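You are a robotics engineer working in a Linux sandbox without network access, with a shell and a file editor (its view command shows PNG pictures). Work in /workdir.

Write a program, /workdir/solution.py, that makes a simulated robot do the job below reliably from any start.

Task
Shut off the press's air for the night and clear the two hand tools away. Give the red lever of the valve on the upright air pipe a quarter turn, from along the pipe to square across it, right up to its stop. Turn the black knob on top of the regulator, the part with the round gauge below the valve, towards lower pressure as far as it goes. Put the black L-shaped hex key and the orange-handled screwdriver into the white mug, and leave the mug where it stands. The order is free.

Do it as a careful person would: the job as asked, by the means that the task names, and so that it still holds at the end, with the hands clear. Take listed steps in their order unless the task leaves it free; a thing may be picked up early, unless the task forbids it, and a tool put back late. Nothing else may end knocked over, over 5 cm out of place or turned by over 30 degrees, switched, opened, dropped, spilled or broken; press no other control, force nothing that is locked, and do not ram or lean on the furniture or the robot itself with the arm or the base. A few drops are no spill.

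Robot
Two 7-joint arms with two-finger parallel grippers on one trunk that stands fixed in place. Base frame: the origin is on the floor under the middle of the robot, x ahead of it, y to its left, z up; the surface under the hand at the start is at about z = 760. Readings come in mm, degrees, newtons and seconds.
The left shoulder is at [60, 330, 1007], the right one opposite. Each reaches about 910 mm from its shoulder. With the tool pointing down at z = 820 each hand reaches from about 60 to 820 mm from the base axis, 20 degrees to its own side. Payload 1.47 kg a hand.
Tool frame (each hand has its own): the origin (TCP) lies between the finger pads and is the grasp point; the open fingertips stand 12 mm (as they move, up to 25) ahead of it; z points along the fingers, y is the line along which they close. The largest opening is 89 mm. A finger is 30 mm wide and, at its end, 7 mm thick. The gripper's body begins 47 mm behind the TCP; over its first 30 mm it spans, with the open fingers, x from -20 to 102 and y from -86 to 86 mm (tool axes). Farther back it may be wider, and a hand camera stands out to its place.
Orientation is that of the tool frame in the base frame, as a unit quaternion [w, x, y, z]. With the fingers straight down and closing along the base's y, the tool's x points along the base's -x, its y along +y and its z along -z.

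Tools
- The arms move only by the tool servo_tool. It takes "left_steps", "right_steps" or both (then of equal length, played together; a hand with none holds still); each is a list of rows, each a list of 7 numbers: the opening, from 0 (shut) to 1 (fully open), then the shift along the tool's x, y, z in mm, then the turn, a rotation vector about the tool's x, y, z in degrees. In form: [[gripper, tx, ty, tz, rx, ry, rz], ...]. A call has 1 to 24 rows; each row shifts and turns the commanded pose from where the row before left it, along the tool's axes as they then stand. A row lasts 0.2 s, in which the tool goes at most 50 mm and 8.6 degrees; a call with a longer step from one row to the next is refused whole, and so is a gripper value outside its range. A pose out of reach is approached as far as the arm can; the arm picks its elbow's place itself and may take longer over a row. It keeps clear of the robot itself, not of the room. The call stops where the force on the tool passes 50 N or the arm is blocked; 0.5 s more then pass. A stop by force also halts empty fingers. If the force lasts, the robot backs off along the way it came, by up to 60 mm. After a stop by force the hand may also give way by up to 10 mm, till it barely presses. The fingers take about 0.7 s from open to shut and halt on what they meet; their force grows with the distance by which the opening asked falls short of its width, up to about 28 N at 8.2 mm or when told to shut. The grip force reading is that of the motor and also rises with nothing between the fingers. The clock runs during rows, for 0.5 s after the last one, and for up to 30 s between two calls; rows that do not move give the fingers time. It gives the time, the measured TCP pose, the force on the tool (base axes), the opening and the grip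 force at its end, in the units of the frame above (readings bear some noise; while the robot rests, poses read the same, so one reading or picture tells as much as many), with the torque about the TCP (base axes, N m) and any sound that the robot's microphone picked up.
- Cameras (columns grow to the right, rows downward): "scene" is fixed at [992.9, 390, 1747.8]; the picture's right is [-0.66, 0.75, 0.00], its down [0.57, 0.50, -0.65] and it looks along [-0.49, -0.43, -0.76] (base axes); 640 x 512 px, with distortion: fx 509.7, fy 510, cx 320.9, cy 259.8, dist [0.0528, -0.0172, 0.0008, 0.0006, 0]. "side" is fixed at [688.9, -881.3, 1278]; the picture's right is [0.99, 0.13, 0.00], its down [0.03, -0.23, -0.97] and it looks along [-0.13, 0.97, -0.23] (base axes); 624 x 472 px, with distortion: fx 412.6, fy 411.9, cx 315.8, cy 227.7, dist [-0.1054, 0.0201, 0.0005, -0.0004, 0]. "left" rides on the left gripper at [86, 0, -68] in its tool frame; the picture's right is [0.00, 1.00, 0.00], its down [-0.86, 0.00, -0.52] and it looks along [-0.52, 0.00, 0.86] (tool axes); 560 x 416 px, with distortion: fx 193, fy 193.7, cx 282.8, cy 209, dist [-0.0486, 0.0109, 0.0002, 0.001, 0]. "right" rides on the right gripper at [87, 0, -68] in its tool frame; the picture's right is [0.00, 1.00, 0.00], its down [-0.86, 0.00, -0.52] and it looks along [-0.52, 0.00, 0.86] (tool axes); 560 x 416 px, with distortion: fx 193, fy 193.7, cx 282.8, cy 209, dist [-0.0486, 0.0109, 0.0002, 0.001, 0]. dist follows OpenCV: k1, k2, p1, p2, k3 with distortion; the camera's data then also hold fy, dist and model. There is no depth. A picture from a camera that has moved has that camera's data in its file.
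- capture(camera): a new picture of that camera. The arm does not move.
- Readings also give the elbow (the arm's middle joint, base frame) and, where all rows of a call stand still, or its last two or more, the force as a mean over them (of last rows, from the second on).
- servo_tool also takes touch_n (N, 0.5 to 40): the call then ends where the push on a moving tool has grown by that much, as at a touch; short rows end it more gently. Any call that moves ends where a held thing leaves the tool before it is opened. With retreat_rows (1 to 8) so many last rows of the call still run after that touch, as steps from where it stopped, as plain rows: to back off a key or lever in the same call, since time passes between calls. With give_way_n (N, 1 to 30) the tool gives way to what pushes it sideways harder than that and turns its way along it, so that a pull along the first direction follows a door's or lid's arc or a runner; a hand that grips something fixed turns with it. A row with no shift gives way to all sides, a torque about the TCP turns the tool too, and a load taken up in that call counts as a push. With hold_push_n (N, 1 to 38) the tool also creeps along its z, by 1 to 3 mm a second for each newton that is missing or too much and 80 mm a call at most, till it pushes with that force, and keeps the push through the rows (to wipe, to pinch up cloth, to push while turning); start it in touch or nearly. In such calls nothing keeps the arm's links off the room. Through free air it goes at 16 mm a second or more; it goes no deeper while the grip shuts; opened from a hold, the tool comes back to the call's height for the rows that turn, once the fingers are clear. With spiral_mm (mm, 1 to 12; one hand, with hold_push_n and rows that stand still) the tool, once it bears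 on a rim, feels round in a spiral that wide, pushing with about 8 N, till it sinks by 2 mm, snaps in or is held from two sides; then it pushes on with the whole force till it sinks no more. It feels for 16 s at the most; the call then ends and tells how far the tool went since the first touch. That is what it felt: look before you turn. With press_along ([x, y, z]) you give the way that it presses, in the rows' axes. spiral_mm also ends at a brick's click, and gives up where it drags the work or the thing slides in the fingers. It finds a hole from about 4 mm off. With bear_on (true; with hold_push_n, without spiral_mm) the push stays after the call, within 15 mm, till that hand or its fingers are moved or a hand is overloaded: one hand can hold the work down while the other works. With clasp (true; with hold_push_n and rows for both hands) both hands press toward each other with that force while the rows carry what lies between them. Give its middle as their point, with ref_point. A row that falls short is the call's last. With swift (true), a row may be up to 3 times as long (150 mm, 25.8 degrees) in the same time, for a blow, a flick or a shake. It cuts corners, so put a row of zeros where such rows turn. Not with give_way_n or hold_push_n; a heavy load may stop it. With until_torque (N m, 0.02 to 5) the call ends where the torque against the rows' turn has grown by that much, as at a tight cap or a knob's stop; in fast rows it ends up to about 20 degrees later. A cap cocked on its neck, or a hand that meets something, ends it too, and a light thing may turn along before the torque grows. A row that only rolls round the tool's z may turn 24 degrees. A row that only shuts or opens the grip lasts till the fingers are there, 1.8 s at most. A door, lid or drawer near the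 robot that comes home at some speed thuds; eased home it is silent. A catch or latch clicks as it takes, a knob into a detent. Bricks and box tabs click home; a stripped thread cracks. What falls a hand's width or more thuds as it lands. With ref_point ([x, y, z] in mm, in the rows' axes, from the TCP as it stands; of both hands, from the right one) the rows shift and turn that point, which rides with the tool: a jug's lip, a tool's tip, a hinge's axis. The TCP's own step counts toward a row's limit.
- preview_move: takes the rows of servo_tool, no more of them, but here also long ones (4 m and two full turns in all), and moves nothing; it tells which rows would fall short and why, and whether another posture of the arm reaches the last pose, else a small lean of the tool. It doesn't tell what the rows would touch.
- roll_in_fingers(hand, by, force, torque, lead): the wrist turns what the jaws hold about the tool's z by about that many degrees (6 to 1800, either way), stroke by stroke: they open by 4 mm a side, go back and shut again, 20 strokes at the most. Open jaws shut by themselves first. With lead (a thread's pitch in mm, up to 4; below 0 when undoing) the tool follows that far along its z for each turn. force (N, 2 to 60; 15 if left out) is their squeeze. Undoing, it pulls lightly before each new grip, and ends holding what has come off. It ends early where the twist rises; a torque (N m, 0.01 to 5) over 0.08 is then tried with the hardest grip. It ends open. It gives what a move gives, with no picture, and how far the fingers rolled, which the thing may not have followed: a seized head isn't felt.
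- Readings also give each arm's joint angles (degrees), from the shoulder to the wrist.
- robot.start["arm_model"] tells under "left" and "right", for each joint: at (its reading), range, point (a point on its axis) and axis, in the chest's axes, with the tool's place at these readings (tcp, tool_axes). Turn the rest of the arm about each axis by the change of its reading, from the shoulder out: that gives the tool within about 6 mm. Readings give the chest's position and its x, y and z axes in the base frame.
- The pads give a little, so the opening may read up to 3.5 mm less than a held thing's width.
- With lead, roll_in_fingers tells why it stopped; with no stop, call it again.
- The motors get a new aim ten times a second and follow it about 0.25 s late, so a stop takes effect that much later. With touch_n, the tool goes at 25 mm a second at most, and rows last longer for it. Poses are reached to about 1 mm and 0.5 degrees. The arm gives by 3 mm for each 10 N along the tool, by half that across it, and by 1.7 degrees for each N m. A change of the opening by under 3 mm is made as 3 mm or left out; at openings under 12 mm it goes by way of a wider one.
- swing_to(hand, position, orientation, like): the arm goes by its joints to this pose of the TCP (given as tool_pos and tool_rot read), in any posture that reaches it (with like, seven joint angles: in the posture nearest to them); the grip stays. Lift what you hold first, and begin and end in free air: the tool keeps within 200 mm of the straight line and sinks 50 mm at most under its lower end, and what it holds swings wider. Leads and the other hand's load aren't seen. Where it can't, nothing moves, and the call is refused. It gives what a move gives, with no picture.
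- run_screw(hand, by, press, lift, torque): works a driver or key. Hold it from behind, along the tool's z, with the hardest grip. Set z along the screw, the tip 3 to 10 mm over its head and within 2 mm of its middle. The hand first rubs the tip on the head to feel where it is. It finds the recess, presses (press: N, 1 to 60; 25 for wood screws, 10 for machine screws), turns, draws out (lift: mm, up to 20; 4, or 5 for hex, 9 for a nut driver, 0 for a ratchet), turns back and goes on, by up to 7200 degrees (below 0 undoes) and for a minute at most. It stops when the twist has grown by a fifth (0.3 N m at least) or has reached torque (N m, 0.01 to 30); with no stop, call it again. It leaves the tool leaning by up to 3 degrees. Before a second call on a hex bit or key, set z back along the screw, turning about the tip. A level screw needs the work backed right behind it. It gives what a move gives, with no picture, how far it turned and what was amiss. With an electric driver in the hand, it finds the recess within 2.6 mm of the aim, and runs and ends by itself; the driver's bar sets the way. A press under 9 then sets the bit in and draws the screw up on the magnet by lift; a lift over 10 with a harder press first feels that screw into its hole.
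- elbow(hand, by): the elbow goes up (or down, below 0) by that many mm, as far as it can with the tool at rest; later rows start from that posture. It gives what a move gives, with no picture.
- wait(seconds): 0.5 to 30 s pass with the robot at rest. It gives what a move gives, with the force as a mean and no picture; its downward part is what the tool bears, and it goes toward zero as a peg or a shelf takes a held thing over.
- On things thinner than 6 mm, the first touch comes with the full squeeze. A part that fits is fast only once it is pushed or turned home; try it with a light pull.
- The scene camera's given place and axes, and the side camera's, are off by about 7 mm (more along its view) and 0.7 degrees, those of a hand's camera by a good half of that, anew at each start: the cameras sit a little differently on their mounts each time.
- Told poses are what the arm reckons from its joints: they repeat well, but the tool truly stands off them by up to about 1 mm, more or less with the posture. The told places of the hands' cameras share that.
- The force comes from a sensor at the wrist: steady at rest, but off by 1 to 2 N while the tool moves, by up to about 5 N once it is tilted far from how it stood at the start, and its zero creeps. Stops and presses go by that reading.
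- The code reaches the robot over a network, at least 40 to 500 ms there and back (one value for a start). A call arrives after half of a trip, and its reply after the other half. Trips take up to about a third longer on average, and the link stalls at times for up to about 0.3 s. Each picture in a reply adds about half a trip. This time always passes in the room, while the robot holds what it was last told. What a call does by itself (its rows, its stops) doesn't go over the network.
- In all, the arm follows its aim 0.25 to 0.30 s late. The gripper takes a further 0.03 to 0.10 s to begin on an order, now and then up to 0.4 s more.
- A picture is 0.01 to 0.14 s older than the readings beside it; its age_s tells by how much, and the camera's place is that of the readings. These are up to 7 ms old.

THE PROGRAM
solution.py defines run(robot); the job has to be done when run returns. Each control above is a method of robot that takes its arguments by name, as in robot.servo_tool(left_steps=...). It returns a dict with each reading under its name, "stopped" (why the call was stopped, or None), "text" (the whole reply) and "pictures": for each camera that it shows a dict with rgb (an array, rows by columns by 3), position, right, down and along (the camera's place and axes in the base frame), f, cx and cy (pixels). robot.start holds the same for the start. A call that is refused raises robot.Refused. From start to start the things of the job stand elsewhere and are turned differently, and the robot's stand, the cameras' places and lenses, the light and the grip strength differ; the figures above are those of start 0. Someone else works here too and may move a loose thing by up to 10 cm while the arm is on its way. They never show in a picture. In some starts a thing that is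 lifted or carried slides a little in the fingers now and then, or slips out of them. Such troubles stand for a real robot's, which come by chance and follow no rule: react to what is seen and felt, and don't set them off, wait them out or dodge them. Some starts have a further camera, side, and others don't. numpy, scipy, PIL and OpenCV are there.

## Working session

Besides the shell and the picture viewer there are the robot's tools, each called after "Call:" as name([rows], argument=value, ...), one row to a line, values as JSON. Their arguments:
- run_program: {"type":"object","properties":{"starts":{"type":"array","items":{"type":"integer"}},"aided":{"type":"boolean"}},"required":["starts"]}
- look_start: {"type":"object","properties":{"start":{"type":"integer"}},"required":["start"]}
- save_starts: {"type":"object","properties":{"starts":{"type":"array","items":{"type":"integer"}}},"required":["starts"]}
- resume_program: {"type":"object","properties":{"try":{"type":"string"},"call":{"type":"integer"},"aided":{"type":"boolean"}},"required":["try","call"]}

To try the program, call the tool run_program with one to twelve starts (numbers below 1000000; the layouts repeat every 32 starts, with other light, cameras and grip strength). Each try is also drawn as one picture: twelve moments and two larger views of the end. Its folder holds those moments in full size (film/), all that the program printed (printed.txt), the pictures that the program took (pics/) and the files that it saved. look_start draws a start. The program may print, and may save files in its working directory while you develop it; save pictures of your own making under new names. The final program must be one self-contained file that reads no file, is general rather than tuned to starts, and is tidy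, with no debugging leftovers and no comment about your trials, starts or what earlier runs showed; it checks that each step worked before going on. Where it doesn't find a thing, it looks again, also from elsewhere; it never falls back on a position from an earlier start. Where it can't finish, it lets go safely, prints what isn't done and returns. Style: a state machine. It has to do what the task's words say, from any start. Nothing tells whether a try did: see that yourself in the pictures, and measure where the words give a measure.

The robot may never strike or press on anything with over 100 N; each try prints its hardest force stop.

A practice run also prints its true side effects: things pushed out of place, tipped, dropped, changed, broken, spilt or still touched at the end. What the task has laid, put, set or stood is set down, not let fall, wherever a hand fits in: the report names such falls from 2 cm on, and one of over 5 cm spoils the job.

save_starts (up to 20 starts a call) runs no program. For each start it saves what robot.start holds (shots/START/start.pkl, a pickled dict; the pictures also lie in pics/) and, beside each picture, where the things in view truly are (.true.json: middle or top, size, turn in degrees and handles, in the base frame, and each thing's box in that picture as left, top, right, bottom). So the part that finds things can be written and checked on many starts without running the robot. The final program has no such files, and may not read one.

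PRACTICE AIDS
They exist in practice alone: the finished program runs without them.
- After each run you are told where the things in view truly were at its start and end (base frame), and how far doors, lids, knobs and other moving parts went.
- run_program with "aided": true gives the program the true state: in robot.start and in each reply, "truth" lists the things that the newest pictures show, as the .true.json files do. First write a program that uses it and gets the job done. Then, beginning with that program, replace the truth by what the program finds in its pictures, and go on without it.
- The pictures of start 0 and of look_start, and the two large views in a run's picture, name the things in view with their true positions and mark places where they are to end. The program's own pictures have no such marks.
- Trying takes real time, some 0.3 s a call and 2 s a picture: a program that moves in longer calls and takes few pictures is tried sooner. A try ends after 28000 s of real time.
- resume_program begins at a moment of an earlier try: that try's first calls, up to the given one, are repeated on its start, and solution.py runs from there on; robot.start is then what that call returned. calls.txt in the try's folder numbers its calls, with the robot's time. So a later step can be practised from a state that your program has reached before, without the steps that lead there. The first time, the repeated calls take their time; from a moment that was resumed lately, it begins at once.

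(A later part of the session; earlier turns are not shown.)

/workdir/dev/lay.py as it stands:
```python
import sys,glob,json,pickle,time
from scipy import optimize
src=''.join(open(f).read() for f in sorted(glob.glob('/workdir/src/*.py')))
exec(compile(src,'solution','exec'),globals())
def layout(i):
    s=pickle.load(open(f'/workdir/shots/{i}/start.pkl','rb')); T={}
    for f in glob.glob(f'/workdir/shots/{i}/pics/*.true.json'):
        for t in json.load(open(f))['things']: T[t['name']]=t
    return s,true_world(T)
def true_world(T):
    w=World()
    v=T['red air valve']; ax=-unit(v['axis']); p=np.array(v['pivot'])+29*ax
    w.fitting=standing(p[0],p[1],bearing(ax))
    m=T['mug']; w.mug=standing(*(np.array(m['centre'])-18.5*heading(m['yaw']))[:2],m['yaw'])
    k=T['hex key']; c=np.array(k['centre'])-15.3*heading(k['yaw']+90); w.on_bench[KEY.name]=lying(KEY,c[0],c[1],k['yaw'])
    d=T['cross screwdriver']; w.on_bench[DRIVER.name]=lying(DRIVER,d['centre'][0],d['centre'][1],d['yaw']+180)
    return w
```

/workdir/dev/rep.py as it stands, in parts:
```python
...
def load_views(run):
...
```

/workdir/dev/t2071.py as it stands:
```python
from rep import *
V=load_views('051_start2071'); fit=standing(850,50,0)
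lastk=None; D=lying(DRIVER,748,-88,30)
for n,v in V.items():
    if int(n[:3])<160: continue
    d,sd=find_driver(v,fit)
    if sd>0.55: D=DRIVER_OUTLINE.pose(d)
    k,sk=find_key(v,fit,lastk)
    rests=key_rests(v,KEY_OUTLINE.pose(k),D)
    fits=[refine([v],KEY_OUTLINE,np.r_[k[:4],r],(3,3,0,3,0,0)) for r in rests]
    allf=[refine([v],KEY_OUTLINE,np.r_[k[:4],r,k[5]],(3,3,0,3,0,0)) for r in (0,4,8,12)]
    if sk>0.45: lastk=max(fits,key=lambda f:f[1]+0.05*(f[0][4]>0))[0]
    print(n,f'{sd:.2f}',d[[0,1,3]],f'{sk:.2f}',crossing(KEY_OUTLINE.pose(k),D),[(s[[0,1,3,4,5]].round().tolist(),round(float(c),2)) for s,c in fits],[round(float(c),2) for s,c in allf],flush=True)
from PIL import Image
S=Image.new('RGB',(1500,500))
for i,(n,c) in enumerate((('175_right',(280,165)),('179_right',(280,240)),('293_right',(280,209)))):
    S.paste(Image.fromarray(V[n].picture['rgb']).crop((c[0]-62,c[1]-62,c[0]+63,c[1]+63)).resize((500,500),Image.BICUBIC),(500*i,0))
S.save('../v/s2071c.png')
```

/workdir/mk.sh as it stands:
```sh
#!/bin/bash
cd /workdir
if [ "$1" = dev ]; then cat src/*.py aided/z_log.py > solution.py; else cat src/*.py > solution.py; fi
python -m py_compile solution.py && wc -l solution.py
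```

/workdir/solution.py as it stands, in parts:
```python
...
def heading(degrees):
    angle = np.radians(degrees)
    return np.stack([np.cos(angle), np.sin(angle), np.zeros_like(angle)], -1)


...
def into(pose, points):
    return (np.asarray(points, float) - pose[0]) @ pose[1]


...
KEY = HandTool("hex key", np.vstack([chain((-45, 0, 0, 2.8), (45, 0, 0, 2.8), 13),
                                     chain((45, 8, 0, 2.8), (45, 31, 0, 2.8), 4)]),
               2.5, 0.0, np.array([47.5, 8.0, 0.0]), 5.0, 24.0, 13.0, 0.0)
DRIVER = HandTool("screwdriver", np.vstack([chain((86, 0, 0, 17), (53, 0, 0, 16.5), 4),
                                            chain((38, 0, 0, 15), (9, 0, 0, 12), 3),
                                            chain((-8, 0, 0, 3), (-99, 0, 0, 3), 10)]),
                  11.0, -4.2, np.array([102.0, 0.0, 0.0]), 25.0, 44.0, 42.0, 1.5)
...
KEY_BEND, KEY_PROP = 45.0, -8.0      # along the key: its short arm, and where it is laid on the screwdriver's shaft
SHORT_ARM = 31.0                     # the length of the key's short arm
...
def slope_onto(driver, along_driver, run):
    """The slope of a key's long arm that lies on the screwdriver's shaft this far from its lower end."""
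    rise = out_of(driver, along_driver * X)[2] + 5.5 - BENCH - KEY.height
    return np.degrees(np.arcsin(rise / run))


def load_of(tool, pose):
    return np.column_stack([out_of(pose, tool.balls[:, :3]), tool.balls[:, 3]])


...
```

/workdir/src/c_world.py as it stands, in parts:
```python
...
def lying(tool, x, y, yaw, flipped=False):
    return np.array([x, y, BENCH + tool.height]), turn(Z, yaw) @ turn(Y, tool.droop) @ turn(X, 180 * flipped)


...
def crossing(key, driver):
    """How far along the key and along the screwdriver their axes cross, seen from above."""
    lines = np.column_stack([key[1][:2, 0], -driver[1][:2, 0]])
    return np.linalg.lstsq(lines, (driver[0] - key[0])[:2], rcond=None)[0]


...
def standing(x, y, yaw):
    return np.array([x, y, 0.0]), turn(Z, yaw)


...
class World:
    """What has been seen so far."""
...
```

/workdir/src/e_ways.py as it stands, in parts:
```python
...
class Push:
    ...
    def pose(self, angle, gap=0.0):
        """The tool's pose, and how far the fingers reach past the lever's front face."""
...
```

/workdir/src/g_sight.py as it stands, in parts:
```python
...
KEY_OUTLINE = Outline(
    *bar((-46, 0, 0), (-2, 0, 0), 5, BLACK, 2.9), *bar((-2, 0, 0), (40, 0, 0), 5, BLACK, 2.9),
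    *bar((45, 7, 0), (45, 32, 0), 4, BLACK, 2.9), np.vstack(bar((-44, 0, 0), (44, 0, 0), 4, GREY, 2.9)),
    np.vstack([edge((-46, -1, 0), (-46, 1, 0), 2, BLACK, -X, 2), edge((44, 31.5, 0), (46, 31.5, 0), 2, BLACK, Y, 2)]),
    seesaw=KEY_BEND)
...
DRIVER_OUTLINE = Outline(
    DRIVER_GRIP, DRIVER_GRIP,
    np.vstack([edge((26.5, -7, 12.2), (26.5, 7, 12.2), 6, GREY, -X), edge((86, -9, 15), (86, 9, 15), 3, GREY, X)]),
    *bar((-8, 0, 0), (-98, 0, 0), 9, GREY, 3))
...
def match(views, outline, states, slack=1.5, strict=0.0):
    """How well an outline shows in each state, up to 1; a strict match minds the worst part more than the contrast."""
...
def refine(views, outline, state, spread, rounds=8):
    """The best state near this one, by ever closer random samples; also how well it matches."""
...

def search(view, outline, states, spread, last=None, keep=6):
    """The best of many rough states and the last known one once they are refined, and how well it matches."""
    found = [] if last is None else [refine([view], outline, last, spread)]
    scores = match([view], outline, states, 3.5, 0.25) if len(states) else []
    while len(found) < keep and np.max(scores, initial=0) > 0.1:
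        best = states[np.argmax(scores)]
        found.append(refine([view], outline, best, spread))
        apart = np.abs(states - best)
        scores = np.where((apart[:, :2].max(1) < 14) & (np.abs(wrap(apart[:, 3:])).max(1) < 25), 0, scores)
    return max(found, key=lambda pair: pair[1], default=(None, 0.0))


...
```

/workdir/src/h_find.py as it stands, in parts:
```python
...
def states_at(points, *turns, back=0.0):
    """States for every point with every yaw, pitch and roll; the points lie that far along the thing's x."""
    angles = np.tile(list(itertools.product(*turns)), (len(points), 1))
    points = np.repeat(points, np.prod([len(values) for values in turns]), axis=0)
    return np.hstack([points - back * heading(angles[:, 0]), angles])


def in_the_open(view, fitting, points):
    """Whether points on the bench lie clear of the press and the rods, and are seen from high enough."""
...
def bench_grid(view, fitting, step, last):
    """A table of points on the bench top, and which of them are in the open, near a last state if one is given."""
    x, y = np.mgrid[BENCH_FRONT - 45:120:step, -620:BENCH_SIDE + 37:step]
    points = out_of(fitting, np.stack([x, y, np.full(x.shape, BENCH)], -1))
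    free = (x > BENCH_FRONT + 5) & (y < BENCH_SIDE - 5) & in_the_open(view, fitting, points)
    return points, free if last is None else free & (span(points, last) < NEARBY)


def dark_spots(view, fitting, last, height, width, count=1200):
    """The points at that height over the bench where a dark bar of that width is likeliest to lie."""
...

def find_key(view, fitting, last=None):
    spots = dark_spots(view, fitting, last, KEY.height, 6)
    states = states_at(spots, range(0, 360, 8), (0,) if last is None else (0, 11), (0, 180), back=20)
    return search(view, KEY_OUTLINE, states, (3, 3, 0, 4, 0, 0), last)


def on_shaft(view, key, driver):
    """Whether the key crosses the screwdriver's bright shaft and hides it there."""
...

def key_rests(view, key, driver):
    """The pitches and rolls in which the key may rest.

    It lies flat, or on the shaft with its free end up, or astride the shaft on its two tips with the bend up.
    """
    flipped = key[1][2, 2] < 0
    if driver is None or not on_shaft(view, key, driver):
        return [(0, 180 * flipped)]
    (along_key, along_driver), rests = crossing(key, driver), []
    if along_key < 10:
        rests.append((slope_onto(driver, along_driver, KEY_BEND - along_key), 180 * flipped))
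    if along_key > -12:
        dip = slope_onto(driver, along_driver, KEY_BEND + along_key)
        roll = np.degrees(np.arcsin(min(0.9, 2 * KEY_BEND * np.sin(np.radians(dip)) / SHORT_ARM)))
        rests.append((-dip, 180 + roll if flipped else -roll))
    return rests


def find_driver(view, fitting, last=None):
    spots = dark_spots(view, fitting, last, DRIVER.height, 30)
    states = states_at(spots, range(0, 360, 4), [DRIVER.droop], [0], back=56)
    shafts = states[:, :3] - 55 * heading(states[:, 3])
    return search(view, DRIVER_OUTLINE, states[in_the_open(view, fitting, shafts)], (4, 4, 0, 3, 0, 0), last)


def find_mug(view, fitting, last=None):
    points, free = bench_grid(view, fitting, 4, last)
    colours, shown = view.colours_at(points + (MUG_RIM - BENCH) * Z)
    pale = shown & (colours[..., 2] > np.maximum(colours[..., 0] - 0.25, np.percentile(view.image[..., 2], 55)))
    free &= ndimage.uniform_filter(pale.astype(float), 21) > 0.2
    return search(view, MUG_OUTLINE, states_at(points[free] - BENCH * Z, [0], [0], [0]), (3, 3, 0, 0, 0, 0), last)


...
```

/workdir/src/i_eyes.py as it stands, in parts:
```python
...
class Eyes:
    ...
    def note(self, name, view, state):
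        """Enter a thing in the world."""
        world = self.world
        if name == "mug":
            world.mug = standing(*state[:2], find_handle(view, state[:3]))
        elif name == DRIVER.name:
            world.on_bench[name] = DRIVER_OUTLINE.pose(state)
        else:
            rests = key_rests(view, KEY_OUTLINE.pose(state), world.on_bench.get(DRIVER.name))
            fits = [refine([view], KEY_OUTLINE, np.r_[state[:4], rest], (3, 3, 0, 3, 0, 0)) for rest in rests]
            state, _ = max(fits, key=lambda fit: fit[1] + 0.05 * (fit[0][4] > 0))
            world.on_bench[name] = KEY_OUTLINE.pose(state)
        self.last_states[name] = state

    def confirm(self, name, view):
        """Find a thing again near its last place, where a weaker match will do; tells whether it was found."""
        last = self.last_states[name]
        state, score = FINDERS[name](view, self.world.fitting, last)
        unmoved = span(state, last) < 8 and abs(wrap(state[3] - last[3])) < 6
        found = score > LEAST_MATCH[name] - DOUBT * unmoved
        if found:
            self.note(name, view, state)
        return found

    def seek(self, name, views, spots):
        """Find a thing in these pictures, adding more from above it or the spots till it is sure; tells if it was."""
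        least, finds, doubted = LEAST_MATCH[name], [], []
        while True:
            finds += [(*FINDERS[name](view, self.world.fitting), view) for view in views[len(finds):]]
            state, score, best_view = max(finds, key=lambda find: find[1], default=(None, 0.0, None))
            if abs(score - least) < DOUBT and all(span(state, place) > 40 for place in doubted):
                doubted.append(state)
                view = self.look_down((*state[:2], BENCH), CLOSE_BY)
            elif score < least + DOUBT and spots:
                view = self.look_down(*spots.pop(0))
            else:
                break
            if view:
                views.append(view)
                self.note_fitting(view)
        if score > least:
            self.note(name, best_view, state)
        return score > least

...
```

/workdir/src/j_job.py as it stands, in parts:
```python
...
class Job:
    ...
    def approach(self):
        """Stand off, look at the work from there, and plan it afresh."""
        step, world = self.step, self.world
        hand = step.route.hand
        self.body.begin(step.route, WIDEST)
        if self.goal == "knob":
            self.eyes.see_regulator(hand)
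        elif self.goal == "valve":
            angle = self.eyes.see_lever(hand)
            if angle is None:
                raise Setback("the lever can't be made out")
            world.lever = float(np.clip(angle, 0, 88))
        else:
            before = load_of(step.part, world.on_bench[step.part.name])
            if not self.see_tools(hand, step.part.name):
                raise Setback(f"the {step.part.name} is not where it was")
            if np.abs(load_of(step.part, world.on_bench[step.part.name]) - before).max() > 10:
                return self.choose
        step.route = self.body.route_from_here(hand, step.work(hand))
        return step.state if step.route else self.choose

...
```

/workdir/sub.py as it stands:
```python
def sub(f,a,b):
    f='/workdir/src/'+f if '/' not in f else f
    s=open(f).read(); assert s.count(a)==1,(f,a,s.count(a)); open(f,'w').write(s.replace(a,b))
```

```bash
cd /workdir; cp -r src old/src_051; python - <<'E'
from sub import sub
sub('g_sight.py', '''def search(view, outline, states, spread, last=None, keep=6):
    """The best of many rough states and the last known one once they are refined, and how well it matches."""
    found = [] if last is None else [refine([view], outline, last, spread)]
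    scores = match([view], outline, states, 3.5, 0.25) if len(states) else []
''', '''def search(view, outline, states, spread, last=None, keep=6, handicap=lambda states: 0.0):
    """The best of many rough states and the last known one once they are refined, and how well it matches."""
    found = [] if last is None else [refine([view], outline, last, spread)]
    scores = match([view], outline, states, 3.5, 0.25) - handicap(states) if len(states) else []
''')
sub('g_sight.py', '''    return max(found, key=lambda pair: pair[1], default=(None, 0.0))
''', '''    found = [(state, score - handicap(state)) for state, score in found]
    return max(found, key=lambda pair: pair[1], default=(None, 0.0))
''')
sub('h_find.py', '''def find_key(view, fitting, last=None):
    spots = dark_spots(view, fitting, last, KEY.height, 6)
    states = states_at(spots, range(0, 360, 8), (0,) if last is None else (0, 11), (0, 180), back=20)
    return search(view, KEY_OUTLINE, states, (3, 3, 0, 4, 0, 0), last)
''', '''def along_shaft(states, driver):
    """Whether the key's long arm would lie just where the screwdriver's shaft does, which looks much like it."""
    if driver is None:
        return False
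    ends = np.array([into(driver, states[..., :3] + x * heading(states[..., 3])) for x in (-30, 30)])
    return np.all((np.abs(ends[..., 0]) < 120) & (np.abs(ends[..., 1]) < 8), axis=0)


def find_key(view, world, last=None):
    spots, driver = dark_spots(view, world.fitting, last, KEY.height, 6), world.on_bench.get(DRIVER.name)
    states = states_at(spots, range(0, 360, 8), (0,) if last is None else (0, 11), (0, 180), back=20)
    return search(view, KEY_OUTLINE, states, (3, 3, 0, 4, 0, 0), last,
                  handicap=lambda states: 0.22 * along_shaft(states, driver))
''')
sub('h_find.py', '''def find_driver(view, fitting, last=None):
    spots = dark_spots(view, fitting, last, DRIVER.height, 30)''', '''def find_driver(view, world, last=None):
    spots = dark_spots(view, world.fitting, last, DRIVER.height, 30)''')
sub('h_find.py', "states[in_the_open(view, fitting, shafts)]", "states[in_the_open(view, world.fitting, shafts)]")
sub('h_find.py', '''def find_mug(view, fitting, last=None):
    points, free = bench_grid(view, fitting, 4, last)''', '''def find_mug(view, world, last=None):
    points, free = bench_grid(view, world.fitting, 4, last)''')
sub('i_eyes.py', "FINDERS[name](view, self.world.fitting, last)", "FINDERS[name](view, self.world, last)")
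sub('i_eyes.py', "FINDERS[name](view, self.world.fitting)", "FINDERS[name](view, self.world)")
sub('j_job.py', '''.max() > 10:
                return self.choose
''', '''.max() > 10:
                self.setbacks[self.goal] += 1
                return self.choose
''')
E
./mk.sh; awk 'length>120' solution.py; cd dev;  export OMP_NUM_THREADS=1; sed -i 's/fit=standing(850,50,0)$/fit=World(standing(850,50,0))/; s/if sd>0.55: D=DRIVER_OUTLINE.pose(d)/if sd>0.55: D=fit.on_bench[DRIVER.name]=DRIVER_OUTLINE.pose(d)/' t2071.py; python t2071.py | cut -c1-150 | head -14; cat sim.py | sed -n 28,50p
```

```text
1873 solution.py
168_right 0.75 [752.5 -91.1  30.2] 0.61 [ -9.8 -79.3] [([676.0, -126.0, 131.0, 9.0, 0.0], 0.68), ([675.0, -125.0, 138.0, -13.0, -43.0], 0.36)] [0.61, 
175_right 0.92 [750.7 -87.5  29.7] 0.53 [ -5.7 -78.9] [([677.0, -123.0, 131.0, 9.0, 0.0], 0.52), ([679.0, -125.0, 135.0, -12.0, -37.0], 0.59)] [0.53, 
179_right 0.89 [748.2 -89.9  29.7] 0.69 [ -4.  -84.1] [([674.0, -124.0, 131.0, 9.0, 0.0], 0.67), ([679.0, -129.0, 122.0, -11.0, -34.0], 0.46)] [0.7, 0
184_right 0.93 [750.2 -87.5  29.9] 0.58 [ -6.3 -78.8] [([676.0, -122.0, 131.0, 9.0, 0.0], 0.55), ([678.0, -125.0, 136.0, -12.0, -38.0], 0.66)] [0.58, 
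190_right 0.91 [748.5 -89.9  29.6] 0.70 [ -3.8 -84.9] [([674.0, -124.0, 131.0, 9.0, 0.0], 0.69), ([678.0, -129.0, 122.0, -11.0, -33.0], 0.55)] [0.7, 0
194_right 0.93 [750.3 -87.7  29.8] 0.56 [ -6.2 -78.8] [([677.0, -123.0, 131.0, 9.0, 0.0], 0.55), ([678.0, -126.0, 136.0, -12.0, -38.0], 0.63)] [0.56, 
199_right 0.91 [748.3 -89.9  29.5] 0.76 [ -2.9 -84.2] [([674.0, -124.0, 131.0, 9.0, 0.0], 0.71), ([678.0, -129.0, 123.0, -11.0, -33.0], 0.64)] [0.76, 
205_right 0.94 [750.2 -87.5  29.8] 0.58 [ -5.8 -78.9] [([676.0, -123.0, 131.0, 9.0, 0.0], 0.55), ([678.0, -126.0, 136.0, -12.0, -37.0], 0.59)] [0.57, 
210_right 0.90 [748.3 -89.6  29.6] 0.74 [ -2.8 -84.4] [([674.0, -124.0, 131.0, 9.0, 0.0], 0.7), ([678.0, -129.0, 122.0, -11.0, -33.0], 0.57)] [0.74, 0
216_right 0.93 [750.  -87.7  29.8] 0.59 [ -6.6 -78.6] [([676.0, -122.0, 131.0, 9.0, 0.0], 0.57), ([678.0, -125.0, 136.0, -12.0, -39.0], 0.65)] [0.59, 
219_right 0.89 [748.  -90.   29.5] 0.76 [ -3.4 -83.7] [([674.0, -124.0, 131.0, 9.0, 0.0], 0.74), ([678.0, -129.0, 123.0, -11.0, -33.0], 0.58)] [0.76, 
225_right 0.92 [750.6 -87.6  29.7] 0.56 [ -6.2 -80.9] [([677.0, -123.0, 131.0, 9.0, 0.0], 0.56), ([678.0, -125.0, 136.0, -12.0, -37.0], 0.63)] [0.53, 
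228_right 0.85 [748.1 -90.3  29.8] 0.72 [ -3.9 -83.8] [([674.0, -124.0, 131.0, 9.0, 0.0], 0.7), ([678.0, -129.0, 122.0, -11.0, -34.0], 0.54)] [0.72, 0
232_right 0.93 [750.4 -87.8  29.7] 0.52 [ -5.9 -78.6] [([677.0, -123.0, 131.0, 9.0, 0.0], 0.48), ([678.0, -126.0, 136.0, -12.0, -38.0], 0.63)] [0.52, 
        else:
            w.on_bench[st.part.name]=o.detail
            if st.state==job.fetch: job.fetched[st.part.name]+=1
            line+=f' prop-{st.route.hand[0]}' if len(o.poses)==9 else f' f{st.part.name[0]}-{st.route.hand[0]}{pos(st.part.name)}'
    print(line,f'n={n}',f'{time.time()-t:.0f}s','FAILED' if job.open_goals() else '',flush=True)
```

```bash
cd /workdir/dev; export OMP_NUM_THREADS=1; cat > t_bal.py <<'E'
from rep import *
for run,D in (('046_start2048',lying(DRIVER,579,-139.5,234.8)),('051_start2071',lying(DRIVER,748,-88,30))):
    if sys.argv[1] not in run: continue
    V=load_views(run); fit=World(standing(850,50,0)); lastk=None; out=[]
    for n,v in V.items():
        if int(n[:3])<(200 if '2048' in run else 160): continue
        d,sd=find_driver(v,fit)
        if sd>0.55: D=fit.on_bench[DRIVER.name]=DRIVER_OUTLINE.pose(d)
        k,sk=find_key(v,fit,lastk)
        rests=key_rests(v,KEY_OUTLINE.pose(k),D)
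        fits=[refine([v],KEY_OUTLINE,np.r_[k[:4],r],(3,3,0,3,0,0)) for r in rests]
        if sk>0.45: lastk=max(fits,key=lambda f:f[1]+0.05*(f[0][4]>0))[0]
        if len(fits)==2: out.append((round(crossing(KEY_OUTLINE.pose(fits[1][0]),D)[0],1),round(float(fits[1][1]-fits[0][1]),2)))
        else: out.append((n,rests))
    print(run,[(float(a),b) if not isinstance(a,str) else (a,b) for a,b in out])
E
(python t_bal.py 2048 & python t_bal.py 2071; wait)
```

```text
051_start2071 [(-10.3, -0.32), (-3.0, 0.07), (-0.4, -0.22), (-3.7, 0.11), (-0.9, -0.14), (-3.2, 0.07), (-0.8, -0.07), (-2.9, 0.04), (-0.8, -0.13), (-3.8, 0.09), (-0.5, -0.16), (-3.9, 0.07), (-1.2, -0.15), (-3.0, 0.15), (0.3, -0.27), (-3.4, 0.09), (-1.2, -0.09), (-3.5, 0.07), (-0.1, -0.24), (-3.6, 0.05), (-1.0, -0.14), (-3.1, 0.13), (-1.3, -0.12), (-3.5, 0.05), (-0.1, -0.16), (-9.7, -0.32), (-3.1, 0.02), (-10.6, -0.25), (-11.1, -0.22), (-10.6, -0.27), (-8.8, -0.36), (-3.3, 0.02), (-3.2, 0.04), (-1.3, -0.16)]
046_start2048 [(7.5, 0.23), (7.3, 0.12), (7.5, 0.25), (7.0, 0.13), (6.9, 0.26), (6.9, 0.13), (7.7, 0.26), (7.2, 0.14), (7.8, 0.16), (7.4, 0.22), (6.9, 0.14), (5.6, 0.2), (6.7, 0.22), (7.2, 0.13), (7.9, 0.16), (4.2, 0.32), (3.6, 0.22), (3.6, 0.43), (4.2, 0.28), (3.4, 0.26), (3.5, 0.44), (4.3, 0.24), (3.5, 0.26), (3.5, 0.45), (4.1, 0.27), (3.3, 0.26), (4.0, 0.3), (3.6, 0.25), (4.4, 0.28), (3.6, 0.25), (3.9, 0.29), (3.6, 0.25), (3.9, 0.29), (3.5, 0.24), (4.0, 0.28), (3.5, 0.25)]
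```

```bash
cd /workdir; python - <<'E'
from sub import sub
s=open('src/h_find.py').read()
a=s.index('def key_rests('); b=s.index('def find_driver(')
s=s[:a]+'''def resting_key(view, state, driver):
    """The key's state with the pitch and roll in which it rests.

    It lies flat, or on the shaft with its free end up, or, with the shaft past its middle, astride on its two tips.
    """
    def fit(pitch, roll):
        rest = pitch, 180 + roll if key[1][2, 2] < 0 else -roll
        return refine([view], KEY_OUTLINE, np.r_[state[:4], rest], (3, 3, 0, 3, 0, 0))

    key = KEY_OUTLINE.pose(state)
    if driver is None or not on_shaft(view, key, driver):
        return fit(0, 0)[0]
    along_key, along_driver = crossing(key, driver)
    dip = slope_onto(driver, along_driver, KEY_BEND + max(along_key, 0))
    astride, score = fit(-dip, np.degrees(np.arcsin(2 * KEY_BEND * np.sin(np.radians(dip)) / SHORT_ARM)))
    if along_key > 10:
        return astride
    propped, rival = fit(slope_onto(driver, along_driver, KEY_BEND - along_key), 0)
    return astride if score > rival + 0.05 and crossing(KEY_OUTLINE.pose(astride), driver)[0] > 0 else propped


'''+s[b:]
open('src/h_find.py','w').write(s)
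sub('i_eyes.py', '''            rests = key_rests(view, KEY_OUTLINE.pose(state), world.on_bench.get(DRIVER.name))
            fits = [refine([view], KEY_OUTLINE, np.r_[state[:4], rest], (3, 3, 0, 3, 0, 0)) for rest in rests]
            state, _ = max(fits, key=lambda fit: fit[1] + 0.05 * (fit[0][4] > 0))
''', '''            state = resting_key(view, state, world.on_bench.get(DRIVER.name))
''')
sub('j_job.py', '''            if np.abs(load_of(step.part, world.on_bench[step.part.name]) - before).max() > 10:
                self.setbacks[self.goal] += 1
''', '''            change = np.abs(load_of(step.part, world.on_bench[step.part.name]) - before).max()
            if change > 10 and step.state != self.fetch:
                self.setbacks[self.goal] += 1
''')
sub('j_job.py', '''        """Stand off, look at the work from there, and plan it afresh."""''', '''        """Stand off, look at the work from there, and plan it afresh; a tool that lies otherwise needs a new choice."""''')
E
./mk.sh; awk 'length>120' solution.py; cd dev; export OMP_NUM_THREADS=1; python - <<'E'
from lay import *
D=lying(DRIVER,0,0,0)
for ad in (-4,-40,-100):
    for ak in (0,10,36):
        dip=slope_onto(D,ad,45+ak); print(ad,ak,round(dip,1),round(2*45*np.sin(np.radians(dip))/31,2))
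E
```

```text
1875 solution.py
-4 0 17.7 0.88
-4 10 14.4 0.72
-4 36 9.7 0.49
-40 0 14.2 0.71
-40 10 11.6 0.58
-40 36 7.9 0.4
-100 0 8.5 0.43
-100 10 7.0 0.35
-100 36 4.7 0.24
```

```bash
cd /workdir && ls && cat mk.sh && wc -l src/*.py solution.py && cat src/h_find.py
```

```text
__pycache__
aided
dev
exp
mk.sh
old
pics
runs
shots
solution.py
src
start0
sub.py
tab.py
v
#!/bin/bash
cd /workdir
if [ "$1" = dev ]; then cat src/*.py aided/z_log.py > solution.py; else cat src/*.py > solution.py; fi
python -m py_compile solution.py && wc -l solution.py
   102 src/a_head.py
   127 src/b_arm.py
   154 src/c_world.py
   218 src/d_plan.py
   257 src/e_ways.py
   135 src/f_body.py
   204 src/g_sight.py
   163 src/h_find.py
   176 src/i_eyes.py
   339 src/j_job.py
  1875 solution.py
  3750 total


# ---------------------------------------------------------------- finding things

NEARBY = 150.0           # how far from its last place a thing is looked for first


def states_at(points, *turns, back=0.0):
    """States for every point with every yaw, pitch and roll; the points lie that far along the thing's x."""
    angles = np.tile(list(itertools.product(*turns)), (len(points), 1))
    points = np.repeat(points, np.prod([len(values) for values in turns]), axis=0)
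    return np.hstack([points - back * heading(angles[:, 0]), angles])


def in_the_open(view, fitting, points):
    """Whether points on the bench lie clear of the press and the rods, and are seen from high enough."""
    x, y, _ = np.moveaxis(into(fitting, points), -1, 0)
    rays = unit(view.eye - points)
    free = ((x < -85) | (y > -300)) & (rays[..., 2] > 0.5)
    for name, distance in fixed_equipment(fitting):
        if name == "rods":
            free &= distance(points + 20 * rays) > 0
    return free


def bench_grid(view, fitting, step, last):
    """A table of points on the bench top, and which of them are in the open, near a last state if one is given."""
    x, y = np.mgrid[BENCH_FRONT - 45:120:step, -620:BENCH_SIDE + 37:step]
    points = out_of(fitting, np.stack([x, y, np.full(x.shape, BENCH)], -1))
    free = (x > BENCH_FRONT + 5) & (y < BENCH_SIDE - 5) & in_the_open(view, fitting, points)
    return points, free if last is None else free & (span(points, last) < NEARBY)


def dark_spots(view, fitting, last, height, width, count=1200):
    """The points at that height over the bench where a dark bar of that width is likeliest to lie."""
    step = min(width / 3, 5)
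    points, free = bench_grid(view, fitting, step, last)
    points = points + height * Z
    colours, shown = view.colours_at(points)
    tone = ndimage.gaussian_filter(colours @ (2, 0, -1), 0.2 * width / step)
    depth = (ndimage.grey_closing(tone, int(1.3 * width / step) * 2 + 1) - tone) * (free & shown)
    depth *= (depth >= ndimage.maximum_filter(depth, (3, 1))) | (depth >= ndimage.maximum_filter(depth, (1, 3)))
    order = np.argsort(-depth, axis=None)[:count]
    return points.reshape(-1, 3)[order[depth.ravel()[order] > 0.2]]


def along_shaft(states, driver):
    """Whether the key's long arm would lie just where the screwdriver's shaft does, which looks much like it."""
    if driver is None:
        return False
    ends = np.array([into(driver, states[..., :3] + x * heading(states[..., 3])) for x in (-30, 30)])
    return np.all((np.abs(ends[..., 0]) < 120) & (np.abs(ends[..., 1]) < 8), axis=0)


def find_key(view, world, last=None):
    spots, driver = dark_spots(view, world.fitting, last, KEY.height, 6), world.on_bench.get(DRIVER.name)
    states = states_at(spots, range(0, 360, 8), (0,) if last is None else (0, 11), (0, 180), back=20)
    return search(view, KEY_OUTLINE, states, (3, 3, 0, 4, 0, 0), last,
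                  handicap=lambda states: 0.22 * along_shaft(states, driver))


def on_shaft(view, key, driver):
    """Whether the key crosses the screwdriver's bright shaft and hides it there."""
    along_key, along_driver = crossing(key, driver)
    if not (abs(along_key) < 36 and -100 < along_driver < -4 and abs(key[1][:, 0] @ driver[1][:, 0]) < 0.9):
        return False
    x, y = np.mgrid[-9:9.1:0.5, -10:10.1:0.5]
    patch = out_of(key, along_key * X) + x[..., None] * key[1][:, 0] + y[..., None] * driver[1][:, 0]
    blue = np.exp(view.colours_at(patch)[0][..., 2])
    on_key, beside = (blue[:, lanes].mean(1) for lanes in (np.abs(y[0]) <= 1.5, np.abs(y[0]) >= 6))
    row = beside.argmax()
    hidden = on_key[row] - on_key.min() < 0.77 * (beside[row] - on_key.min())
    return hidden and beside[row] > 1.6 * beside.min()


def resting_key(view, state, driver):
    """The key's state with the pitch and roll in which it rests.

    It lies flat, or on the shaft with its free end up, or, with the shaft past its middle, astride on its two tips.
    """
    def fit(pitch, roll):
        rest = pitch, 180 + roll if key[1][2, 2] < 0 else -roll
        return refine([view], KEY_OUTLINE, np.r_[state[:4], rest], (3, 3, 0, 3, 0, 0))

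    key = KEY_OUTLINE.pose(state)
    if driver is None or not on_shaft(view, key, driver):
        return fit(0, 0)[0]
    along_key, along_driver = crossing(key, driver)
    dip = slope_onto(driver, along_driver, KEY_BEND + max(along_key, 0))
    astride, score = fit(-dip, np.degrees(np.arcsin(2 * KEY_BEND * np.sin(np.radians(dip)) / SHORT_ARM)))
    if along_key > 10:
        return astride
    propped, rival = fit(slope_onto(driver, along_driver, KEY_BEND - along_key), 0)
    return astride if score > rival + 0.05 and crossing(KEY_OUTLINE.pose(astride), driver)[0] > 0 else propped


def find_driver(view, world, last=None):
    spots = dark_spots(view, world.fitting, last, DRIVER.height, 30)
    states = states_at(spots, range(0, 360, 4), [DRIVER.droop], [0], back=56)
    shafts = states[:, :3] - 55 * heading(states[:, 3])
    return search(view, DRIVER_OUTLINE, states[in_the_open(view, world.fitting, shafts)], (4, 4, 0, 3, 0, 0), last)


def find_mug(view, world, last=None):
    points, free = bench_grid(view, world.fitting, 4, last)
    colours, shown = view.colours_at(points + (MUG_RIM - BENCH) * Z)
    pale = shown & (colours[..., 2] > np.maximum(colours[..., 0] - 0.25, np.percentile(view.image[..., 2], 55)))
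    free &= ndimage.uniform_filter(pale.astype(float), 21) > 0.2
    return search(view, MUG_OUTLINE, states_at(points[free] - BENCH * Z, [0], [0], [0]), (3, 3, 0, 0, 0, 0), last)


def find_fitting(view):
    """Try every distance and yaw towards each red patch of the picture."""
    yaws, pitches = np.radians(np.mgrid[-90:110:0.25, -35:50:0.25])
    rays = np.stack([np.cos(yaws), np.sin(yaws), -np.tan(pitches)], -1)
    colours, shown = view.colours_at(view.eye + 500 * rays)
    redness = (colours[..., 0] - colours[..., 1:].max(-1) - np.abs(colours[..., 1] - colours[..., 2])) * shown
    patches, count = ndimage.label(redness > 0.45)
    places = []
    for patch in range(1, count + 1):
        ray = rays[patches == patch]
        along = np.arange(120, 1100, 8.0)[:, None] * ray.mean(0) + view.eye
        if len(ray) > 12:
            places += list(along[np.abs(along[:, 2] - PIVOT[2] - np.mean(SLEEVE)) < 30] * (1, 1, 0))
    states = states_at(np.reshape(places, (-1, 3)), range(-70, 91, 5), [0], [0], back=PIVOT[0])
    return search(view, fitting_outline(0), states, (5, 5, 0, 4, 0, 0))


def find_pointer(view, outline, fitting, pivot):
    """The angle of the lever or the needle from straight up towards the fitting's y, or None."""
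    points = out_of(fitting, pivot + np.array(list(itertools.product([0], (-2, 0, 2), (-2, 0, 2)))))
    states = states_at(points, [bearing(fitting[1][:, 0])], [0], range(-180, 180, 3))
    state, score = search(view, outline, states, (1, 1, 1, 0, 0, 3), keep=2)
    return -state[5] if score > 0.55 else None


def find_handle(view, mug):
    states = states_at(mug[None], range(0, 360, 3), [0], [0])
    return states[match([view], HANDLE_OUTLINE, states, 3, 0.25).argmax(), 3]


def orange_in_mug(view, mug):
    """From above: the share of the mug's mouth in which the screwdriver's orange shows."""
    x, y = np.mgrid[-32:33, -32:33]
    colours, shown = view.colours_at(mug + np.stack([x, y, np.full(x.shape, MUG_RIM)], -1))
    return np.mean((shown & (colours[..., 0] - colours[..., 2] > 0.6))[np.hypot(x, y) < MUG_INNER - 3])


def streak_in_mug(view, mug):
    """From above: the bearing of the darkest narrow streak across the mug's inner wall, and how dark it is."""
    yaws = np.arange(0, 360, 2)
    points = heading(yaws)[:, None] * np.arange(26, 32)[:, None] + mug + MUG_RIM * Z
    green = view.colours_at(points)[0][..., 1]
    depth = np.median(ndimage.grey_closing(green, (17, 1), mode="wrap") - green, axis=1)
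    return yaws[depth.argmax()], depth.max()


def bared_bench(before, now, mug):
    """The share of the mug's place that has turned from white to the colour of wood between two fixed views."""
    x, y = np.mgrid[-64:65:2, -64:65:2]
    points = mug + (BENCH + MUG_RIM) / 2 * Z + np.stack([x, y], -1) @ now.R[:, :2].T
    warmer = (now.colours_at(points)[0] - before.colours_at(points)[0]) @ (1, 0, -1)
    return np.mean(warmer[np.hypot(x, y) <= 64] > 0.3)
```

```bash
cd /workdir && cat src/j_job.py
```

```text
# ---------------------------------------------------------------- the job

@dataclass
class Step:
    """A planned piece of work."""
    state: object                # the state that carries it out
    work: object                 # makes the work for a hand from what is known
    part: HandTool = None        # what is taken, and how
    route: Route = None


@dataclass
class Retreat:
    """How a hand that is at work gets away if that work fails."""
    hand: str
    opening: float
    way_back: tuple = ()         # the poses by which what it holds is set down again


class Job:
    """The state machine: each state is a method that gives the next state, or None at the end."""
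    GOALS = {"knob": "the knob is not at its stop", "valve": "the valve's lever is not at its stop",
             KEY.name: "the hex key is not in the mug", DRIVER.name: "the screwdriver is not in the mug"}
    TRIES = {"knob": 6, "valve": 5, KEY.name: 24, DRIVER.name: 14}
    MOST_SETBACKS = 40

    def __init__(self, robot):
        self.world = World()
        self.planner = Planner(robot.start, self.world)
        self.body = Body(robot, self.planner)
        self.eyes = Eyes(robot, self.body, self.world)
        self.turned = set()
        self.tries, self.setbacks, self.fetched = Counter(), Counter(), Counter()
        self.goal = self.step = self.retreat = None
        self.bad_prop = False

    def run(self):
        state = self.locate
        while state:
            try:
                state = state()
            except Setback as setback:
                print(f"Setback in '{state.__name__}': {setback}.")
                self.setbacks[self.goal] += 1
                state = self.recover

    def open_goals(self):
        return [goal for goal in self.GOALS if goal not in self.turned and goal not in self.world.in_mug]

    # ------------------------------------------------------------ states that look and decide

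    def locate(self):
        return self.survey if self.eyes.locate_fitting() else self.finish

    def survey(self):
        self.eyes.survey()
        return self.choose

    def choose(self):
        """Plan the next step of the first goal that is open and has tries left.

        The knob comes first, while the gauge still follows it, and the key needs the screwdriver as a prop.
        """
        self.goal = next((goal for goal in self.open_goals() if self.tries[goal] < self.TRIES[goal]), None)
        if self.goal is None:
            return self.finish
        self.tries[self.goal] += 1
        self.planner.whim = np.clip(0.5 * self.setbacks[self.goal] - 0.5, 0, 1.5)
        for step in self.steps(self.goal):
            step.route = step.route or self.body.best_route(step.work)
            if step.route:
                self.step = step
                return self.approach
        self.tries[self.goal] += self.TRIES[self.goal] // 5
        return self.survey

    def steps(self, goal):
        """The steps that lead towards a goal, best first."""
        world = self.world
        if goal == "knob":
            yield Step(self.turn_knob, lambda hand: knob_work(world.fitting))
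        elif goal == "valve":
            yield Step(self.push_lever, lambda hand: lever_work(world.fitting, world.lever))
        elif world.mug is None or goal not in world.on_bench:
            return
        elif goal == DRIVER.name:
            yield self.stowing(DRIVER)
            yield from self.fetching(DRIVER)
        elif slope(world.on_bench[goal]) >= PROPPED:
            yield self.stowing(RAISED_KEY)
            yield from self.fetching(KEY, DRIVER)
        elif DRIVER.name in world.on_bench:
            if self.bad_prop:
                yield from self.fetching(DRIVER)
            within_reach = self.body.best_route(pinch_work(world.on_bench[goal]))
            if within_reach:
                yield from self.propping()
            if self.fetched.total() > 6:
                yield self.stowing(KEY)
            yield from self.fetching(DRIVER, KEY) if within_reach else self.fetching(KEY, DRIVER)
            yield self.stowing(KEY)
        elif DRIVER.name in world.in_mug or self.tries[goal] > 8:
            yield self.stowing(KEY)
            yield from self.fetching(KEY)

    def stowing(self, part):
        return Step(self.stow, lambda hand: pick_work(part, self.world.on_bench[part.name], self.world), part)

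    def fetching(self, *tools):
        """Ways to bring a tool to a handier place; the one that has been fetched least often comes first."""
        parts = [part for tool in sorted(tools, key=lambda tool: self.fetched[tool.name])
                 for part in ([KEY] if tool is KEY else [SHAFT, HANDLE]) if tool.name in self.world.on_bench]
        for part, lift in itertools.product(parts, (1, 45)):
            yield Step(self.fetch, lambda hand, part=part, lift=lift: fetch_work(
                part, self.world, self.planner.arms[hand].shoulder, lift), part)

    def propping(self):
        """Ways to lean the key on the screwdriver's shaft so that the fingers can then reach round it."""
        world = self.world
        for lift in (1, 24):
            steps = [Step(self.prop, lambda hand, which=which, lift=lift: prop_work(world, which, lift), KEY)
                     for which in LEANINGS]
            for step in steps:
                step.route = self.body.best_route(step.work)
            for step in sorted((step for step in steps if step.route), key=lambda step: step.route.cost):
                flat, world.on_bench[KEY.name] = world.on_bench[KEY.name], step.route.option.detail
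                can_follow = self.body.best_route(self.stowing(RAISED_KEY).work)
                world.on_bench[KEY.name] = flat
                if can_follow:
                    yield step

    def approach(self):
        """Stand off, look at the work from there, and plan it afresh; a tool that lies otherwise needs a new choice."""
        step, world = self.step, self.world
        hand = step.route.hand
        self.body.begin(step.route, WIDEST)
        if self.goal == "knob":
            self.eyes.see_regulator(hand)
        elif self.goal == "valve":
            angle = self.eyes.see_lever(hand)
            if angle is None:
                raise Setback("the lever can't be made out")
            world.lever = float(np.clip(angle, 0, 88))
        else:
            before = load_of(step.part, world.on_bench[step.part.name])
            if not self.see_tools(hand, step.part.name):
                raise Setback(f"the {step.part.name} is not where it was")
            change = np.abs(load_of(step.part, world.on_bench[step.part.name]) - before).max()
            if change > 10 and step.state != self.fetch:
                self.setbacks[self.goal] += 1
                return self.choose
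        step.route = self.body.route_from_here(hand, step.work(hand))
        return step.state if step.route else self.choose

    def see_tools(self, hand, needed):
        """Look at the tools on the bench from where the hand is; tells whether the needed one was found."""
        view = self.eyes.view(hand)
        return needed in [name for name in (DRIVER.name, KEY.name)
                          if name in self.world.on_bench and self.eyes.confirm(name, view)]

    # ------------------------------------------------------------ states that work

    def turn_knob(self):
        """Turn the knob anticlockwise, stroke by stroke, to its stop; then read the gauge.

        A stroke may also bind on its way, and a weak grip may slip at the stop. So the stop is sure when two fresh
        grips running meet it at once, or when the fingers have gone much farther than the knob can.
        """
        body, hand, option = self.body, self.step.route.hand, self.step.route.option
        (stand_off, first, middle, last), (stroke, ahead) = option.poses, option.detail
        self.reach_in(hand, KNOB_OPENING, stand_off, first, 45)
        up, rows = Z @ first[1], int(np.ceil(stroke / 3))
        torque = 0.3 + 0.1 * min(self.setbacks["knob"], 2)
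        met = total = 0
        while met < 2 and total < 1.3 * KNOB_TRAVEL:
            if abs(body.grip(hand, 0) - 2 * KNOB_RADIUS) > 5:
                raise Setback("the fingers did not close on the knob")
            before, body.aim[hand] = body.pose(hand)[1], last
            stopped = body.servo(hand, [(0, 0, 0, *(up * stroke / rows))] * rows,
                                 ref_point=[0, 0, ahead], until_torque=torque)
            went = np.degrees(rotvec(body.pose(hand)[1] @ before.T)[2])
            total, met = total + max(went, 3), met + 1 if stopped and went < 15 else 0
            if stopped:
                body.servo(hand, [(0, 0, 0, *(up * 3))] * 2, ref_point=[0, 0, ahead])
                body.aim[hand] = body.pose(hand)
            body.grip(hand, KNOB_OPENING)
            body.go(hand, *([middle, first] if went > stroke / 2 else [first]))
        self.leave(hand, stand_off)
        needle = self.eyes.see_regulator(hand)
        if needle is not None and abs(wrap(needle - NEEDLE_AT_ZERO)) > 8:
            raise Setback("the gauge still shows pressure")
        if (needle is None or total < 30) and not self.setbacks["knob"]:
            raise Setback("the knob's stop is in doubt")
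        self.turned.add("knob")
        return self.choose

    def push_lever(self):
        """Push the lever round with the shut fingers till it goes no farther; then look at it."""
        body, world, hand, option = self.body, self.world, self.step.route.hand, self.step.route.option
        push = option.detail
        self.reach_in(hand, 0, *option.poses[:2], 25)
        lag = np.zeros(3)
        for _ in range(30):
            before = world.lever
            goal = before + (12 if 8 < before < 76 else 5.5)
            R = lever_pose(world.fitting, goal)[1]
            stopped = body.follow(hand, [shifted(push.pose(goal)[0], R @ lag)], 25)
            world.lever = push.angle(body.pose(hand)[0])
            lag = (body.aim[hand][0] - body.pose(hand)[0]) @ R
            if stopped or world.lever > 100 or (world.lever > 80 and world.lever - before < 1.5):
                break
        eased = shifted(body.pose(hand), -7 * R[:, 1])
        self.leave(hand, eased, backed(eased, 90))
        angle = self.eyes.see_lever(hand)
        if angle is None or angle < 87:
            raise Setback("the lever is not seen square across the pipe")
        world.lever = 90.0
        self.turned.add("valve")
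        return self.choose

    def fetch(self):
        """Bring a tool to a handier place. If that takes the key off the shaft, the screwdriver lies badly."""
        part = self.step.part
        self.fetched[part.name] += 1
        self.bad_prop = part is KEY and (self.bad_prop or slope(self.world.on_bench[KEY.name]) >= PROPPED)
        return self.choose if self.slide() else self.survey

    def prop(self):
        """Lay the key's long arm on the screwdriver's shaft, and look whether it lies there."""
        if not self.slide():
            return self.survey
        if slope(self.world.on_bench[KEY.name]) < PROPPED:
            raise Setback("the hex key does not lie on the shaft")
        return self.choose

    def stow(self):
        """Take a tool, stand it in the mug, and look whether it is there."""
        body, hand, part = self.body, self.step.route.hand, self.step.part
        stand_off, grip, lifted, over, inside, away = self.step.route.option.poses
        self.take(hand, part, stand_off, grip)
        self.carry(hand, [lifted], 20)
        self.retreat.way_back = (lifted, shifted(grip, 25 * Z), grip)
        self.carry(hand, [over], 25)
        if self.eyes.mug_has_moved():
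            raise Setback("the mug is not where it was")
        self.retreat.way_back = (over, *self.retreat.way_back)
        body.follow(hand, [inside], touch_n=3)
        if body.width(hand) > 2 and np.linalg.norm(body.pose(hand)[0] - inside[0]) > 20:
            raise Setback(f"the {part.name} met something on its way into the mug")
        self.retreat.way_back = ()
        body.grip(hand, part.release)
        self.leave(hand, away, pace=20)
        self.world.in_mug[part.name] = (np.zeros(3), (MUG_RIM - MUG_FLOOR) * Z)
        if not self.eyes.look_into_mug() or part.name not in self.world.in_mug:
            raise Setback(f"the {part.name} is not seen in the mug")
        del self.world.on_bench[part.name]
        return self.choose

    def recover(self):
        """Set down what is held, let go and back off."""
        body, retreat, self.retreat = self.body, self.retreat, None
        if retreat:
            hand = retreat.hand
            if retreat.way_back and body.width(hand) > 2:
                body.follow(hand, retreat.way_back[:-1], 20) or body.follow(hand, retreat.way_back[-1:], touch_n=4)
            body.grip(hand, retreat.opening)
            body.follow(hand, [backed(body.pose(hand), 80)], 20)
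        if self.setbacks.total() >= self.MOST_SETBACKS:
            return self.finish
        if self.world.fitting is None:
            return self.locate
        return self.choose if self.goal in ("knob", "valve") else self.survey

    def finish(self):
        for hand in HANDS:
            try:
                self.body.park(hand)
            except Setback as setback:
                print(f"The {hand} arm stays where it is: {setback}.")
        left = [self.GOALS[goal] for goal in self.open_goals()]
        print(f"Not done: {'; '.join(left)}." if left else "Done.")

    # ------------------------------------------------------------ moves that the states share

    def reach_in(self, hand, opening, stand_off, goal, feel):
        """Go in to the goal, feeling the way over the last part."""
        self.body.grip(hand, opening)
        self.retreat = Retreat(hand, opening)
        self.body.go(hand, stand_off, backed(goal, feel))
        self.body.follow(hand, [goal], touch_n=5)
        if np.linalg.norm(self.body.pose(hand)[0] - goal[0]) > 6:
            raise Setback("the fingers met something on their way in")

    def take(self, hand, part, stand_off, grip):
        """Close the fingers on a tool; round a thin one they first feel for the bench.

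        They bear on it to get low enough round the flat key, and by as much as the lower one rises in closing.
        """
        body = self.body
        if part.tip_clearance:
            self.reach_in(hand, part.opening, stand_off, grip, 36)
        else:
            self.reach_in(hand, part.opening, stand_off, shifted(grip, 4 * Z), 32)
            body.follow(hand, [shifted(grip, -4 * Z)], 3, touch_n=4)
            press = 4.5 if part is KEY else part.opening / 2 * abs(grip[1][2, 1])
            body.follow(hand, [shifted(body.aim[hand], -press * Z)], 4)
        if not 0.7 * part.thickness < body.grip(hand, 0) < 1.3 * part.thickness + 3:
            raise Setback(f"the fingers did not close on the {part.name}")

    def slide(self):
        """Pinch a tool, take it low over the bench and let it go; tells whether it is then seen there."""
        body, hand, part = self.body, self.step.route.hand, self.step.part
        stand_off, grip, *way, away = self.step.route.option.poses
        self.take(hand, part, stand_off, grip)
        rise = (body.pose(hand)[0] - grip[0]) * Z
        try:
            self.carry(hand, [shifted(pose, rise) for pose in way], 14)
        finally:
            self.eyes.last_states[part.name][:2] += (body.pose(hand)[0] - grip[0])[:2]
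        body.grip(hand, part.release)
        self.leave(hand, away)
        return self.see_tools(hand, part.name)

    def carry(self, hand, poses, pace):
        stopped = self.body.follow(hand, poses, pace)
        if self.body.width(hand) < 2:
            raise Setback(f"the {self.step.part.name} slipped out of the fingers")
        if stopped:
            raise Setback(f"the {self.step.part.name} was stopped on its way ({stopped})")

    def leave(self, hand, *poses, pace=36.0):
        self.body.go(hand, *poses, pace=pace)
        self.retreat = None


def run(robot):
    Job(robot).run()
```

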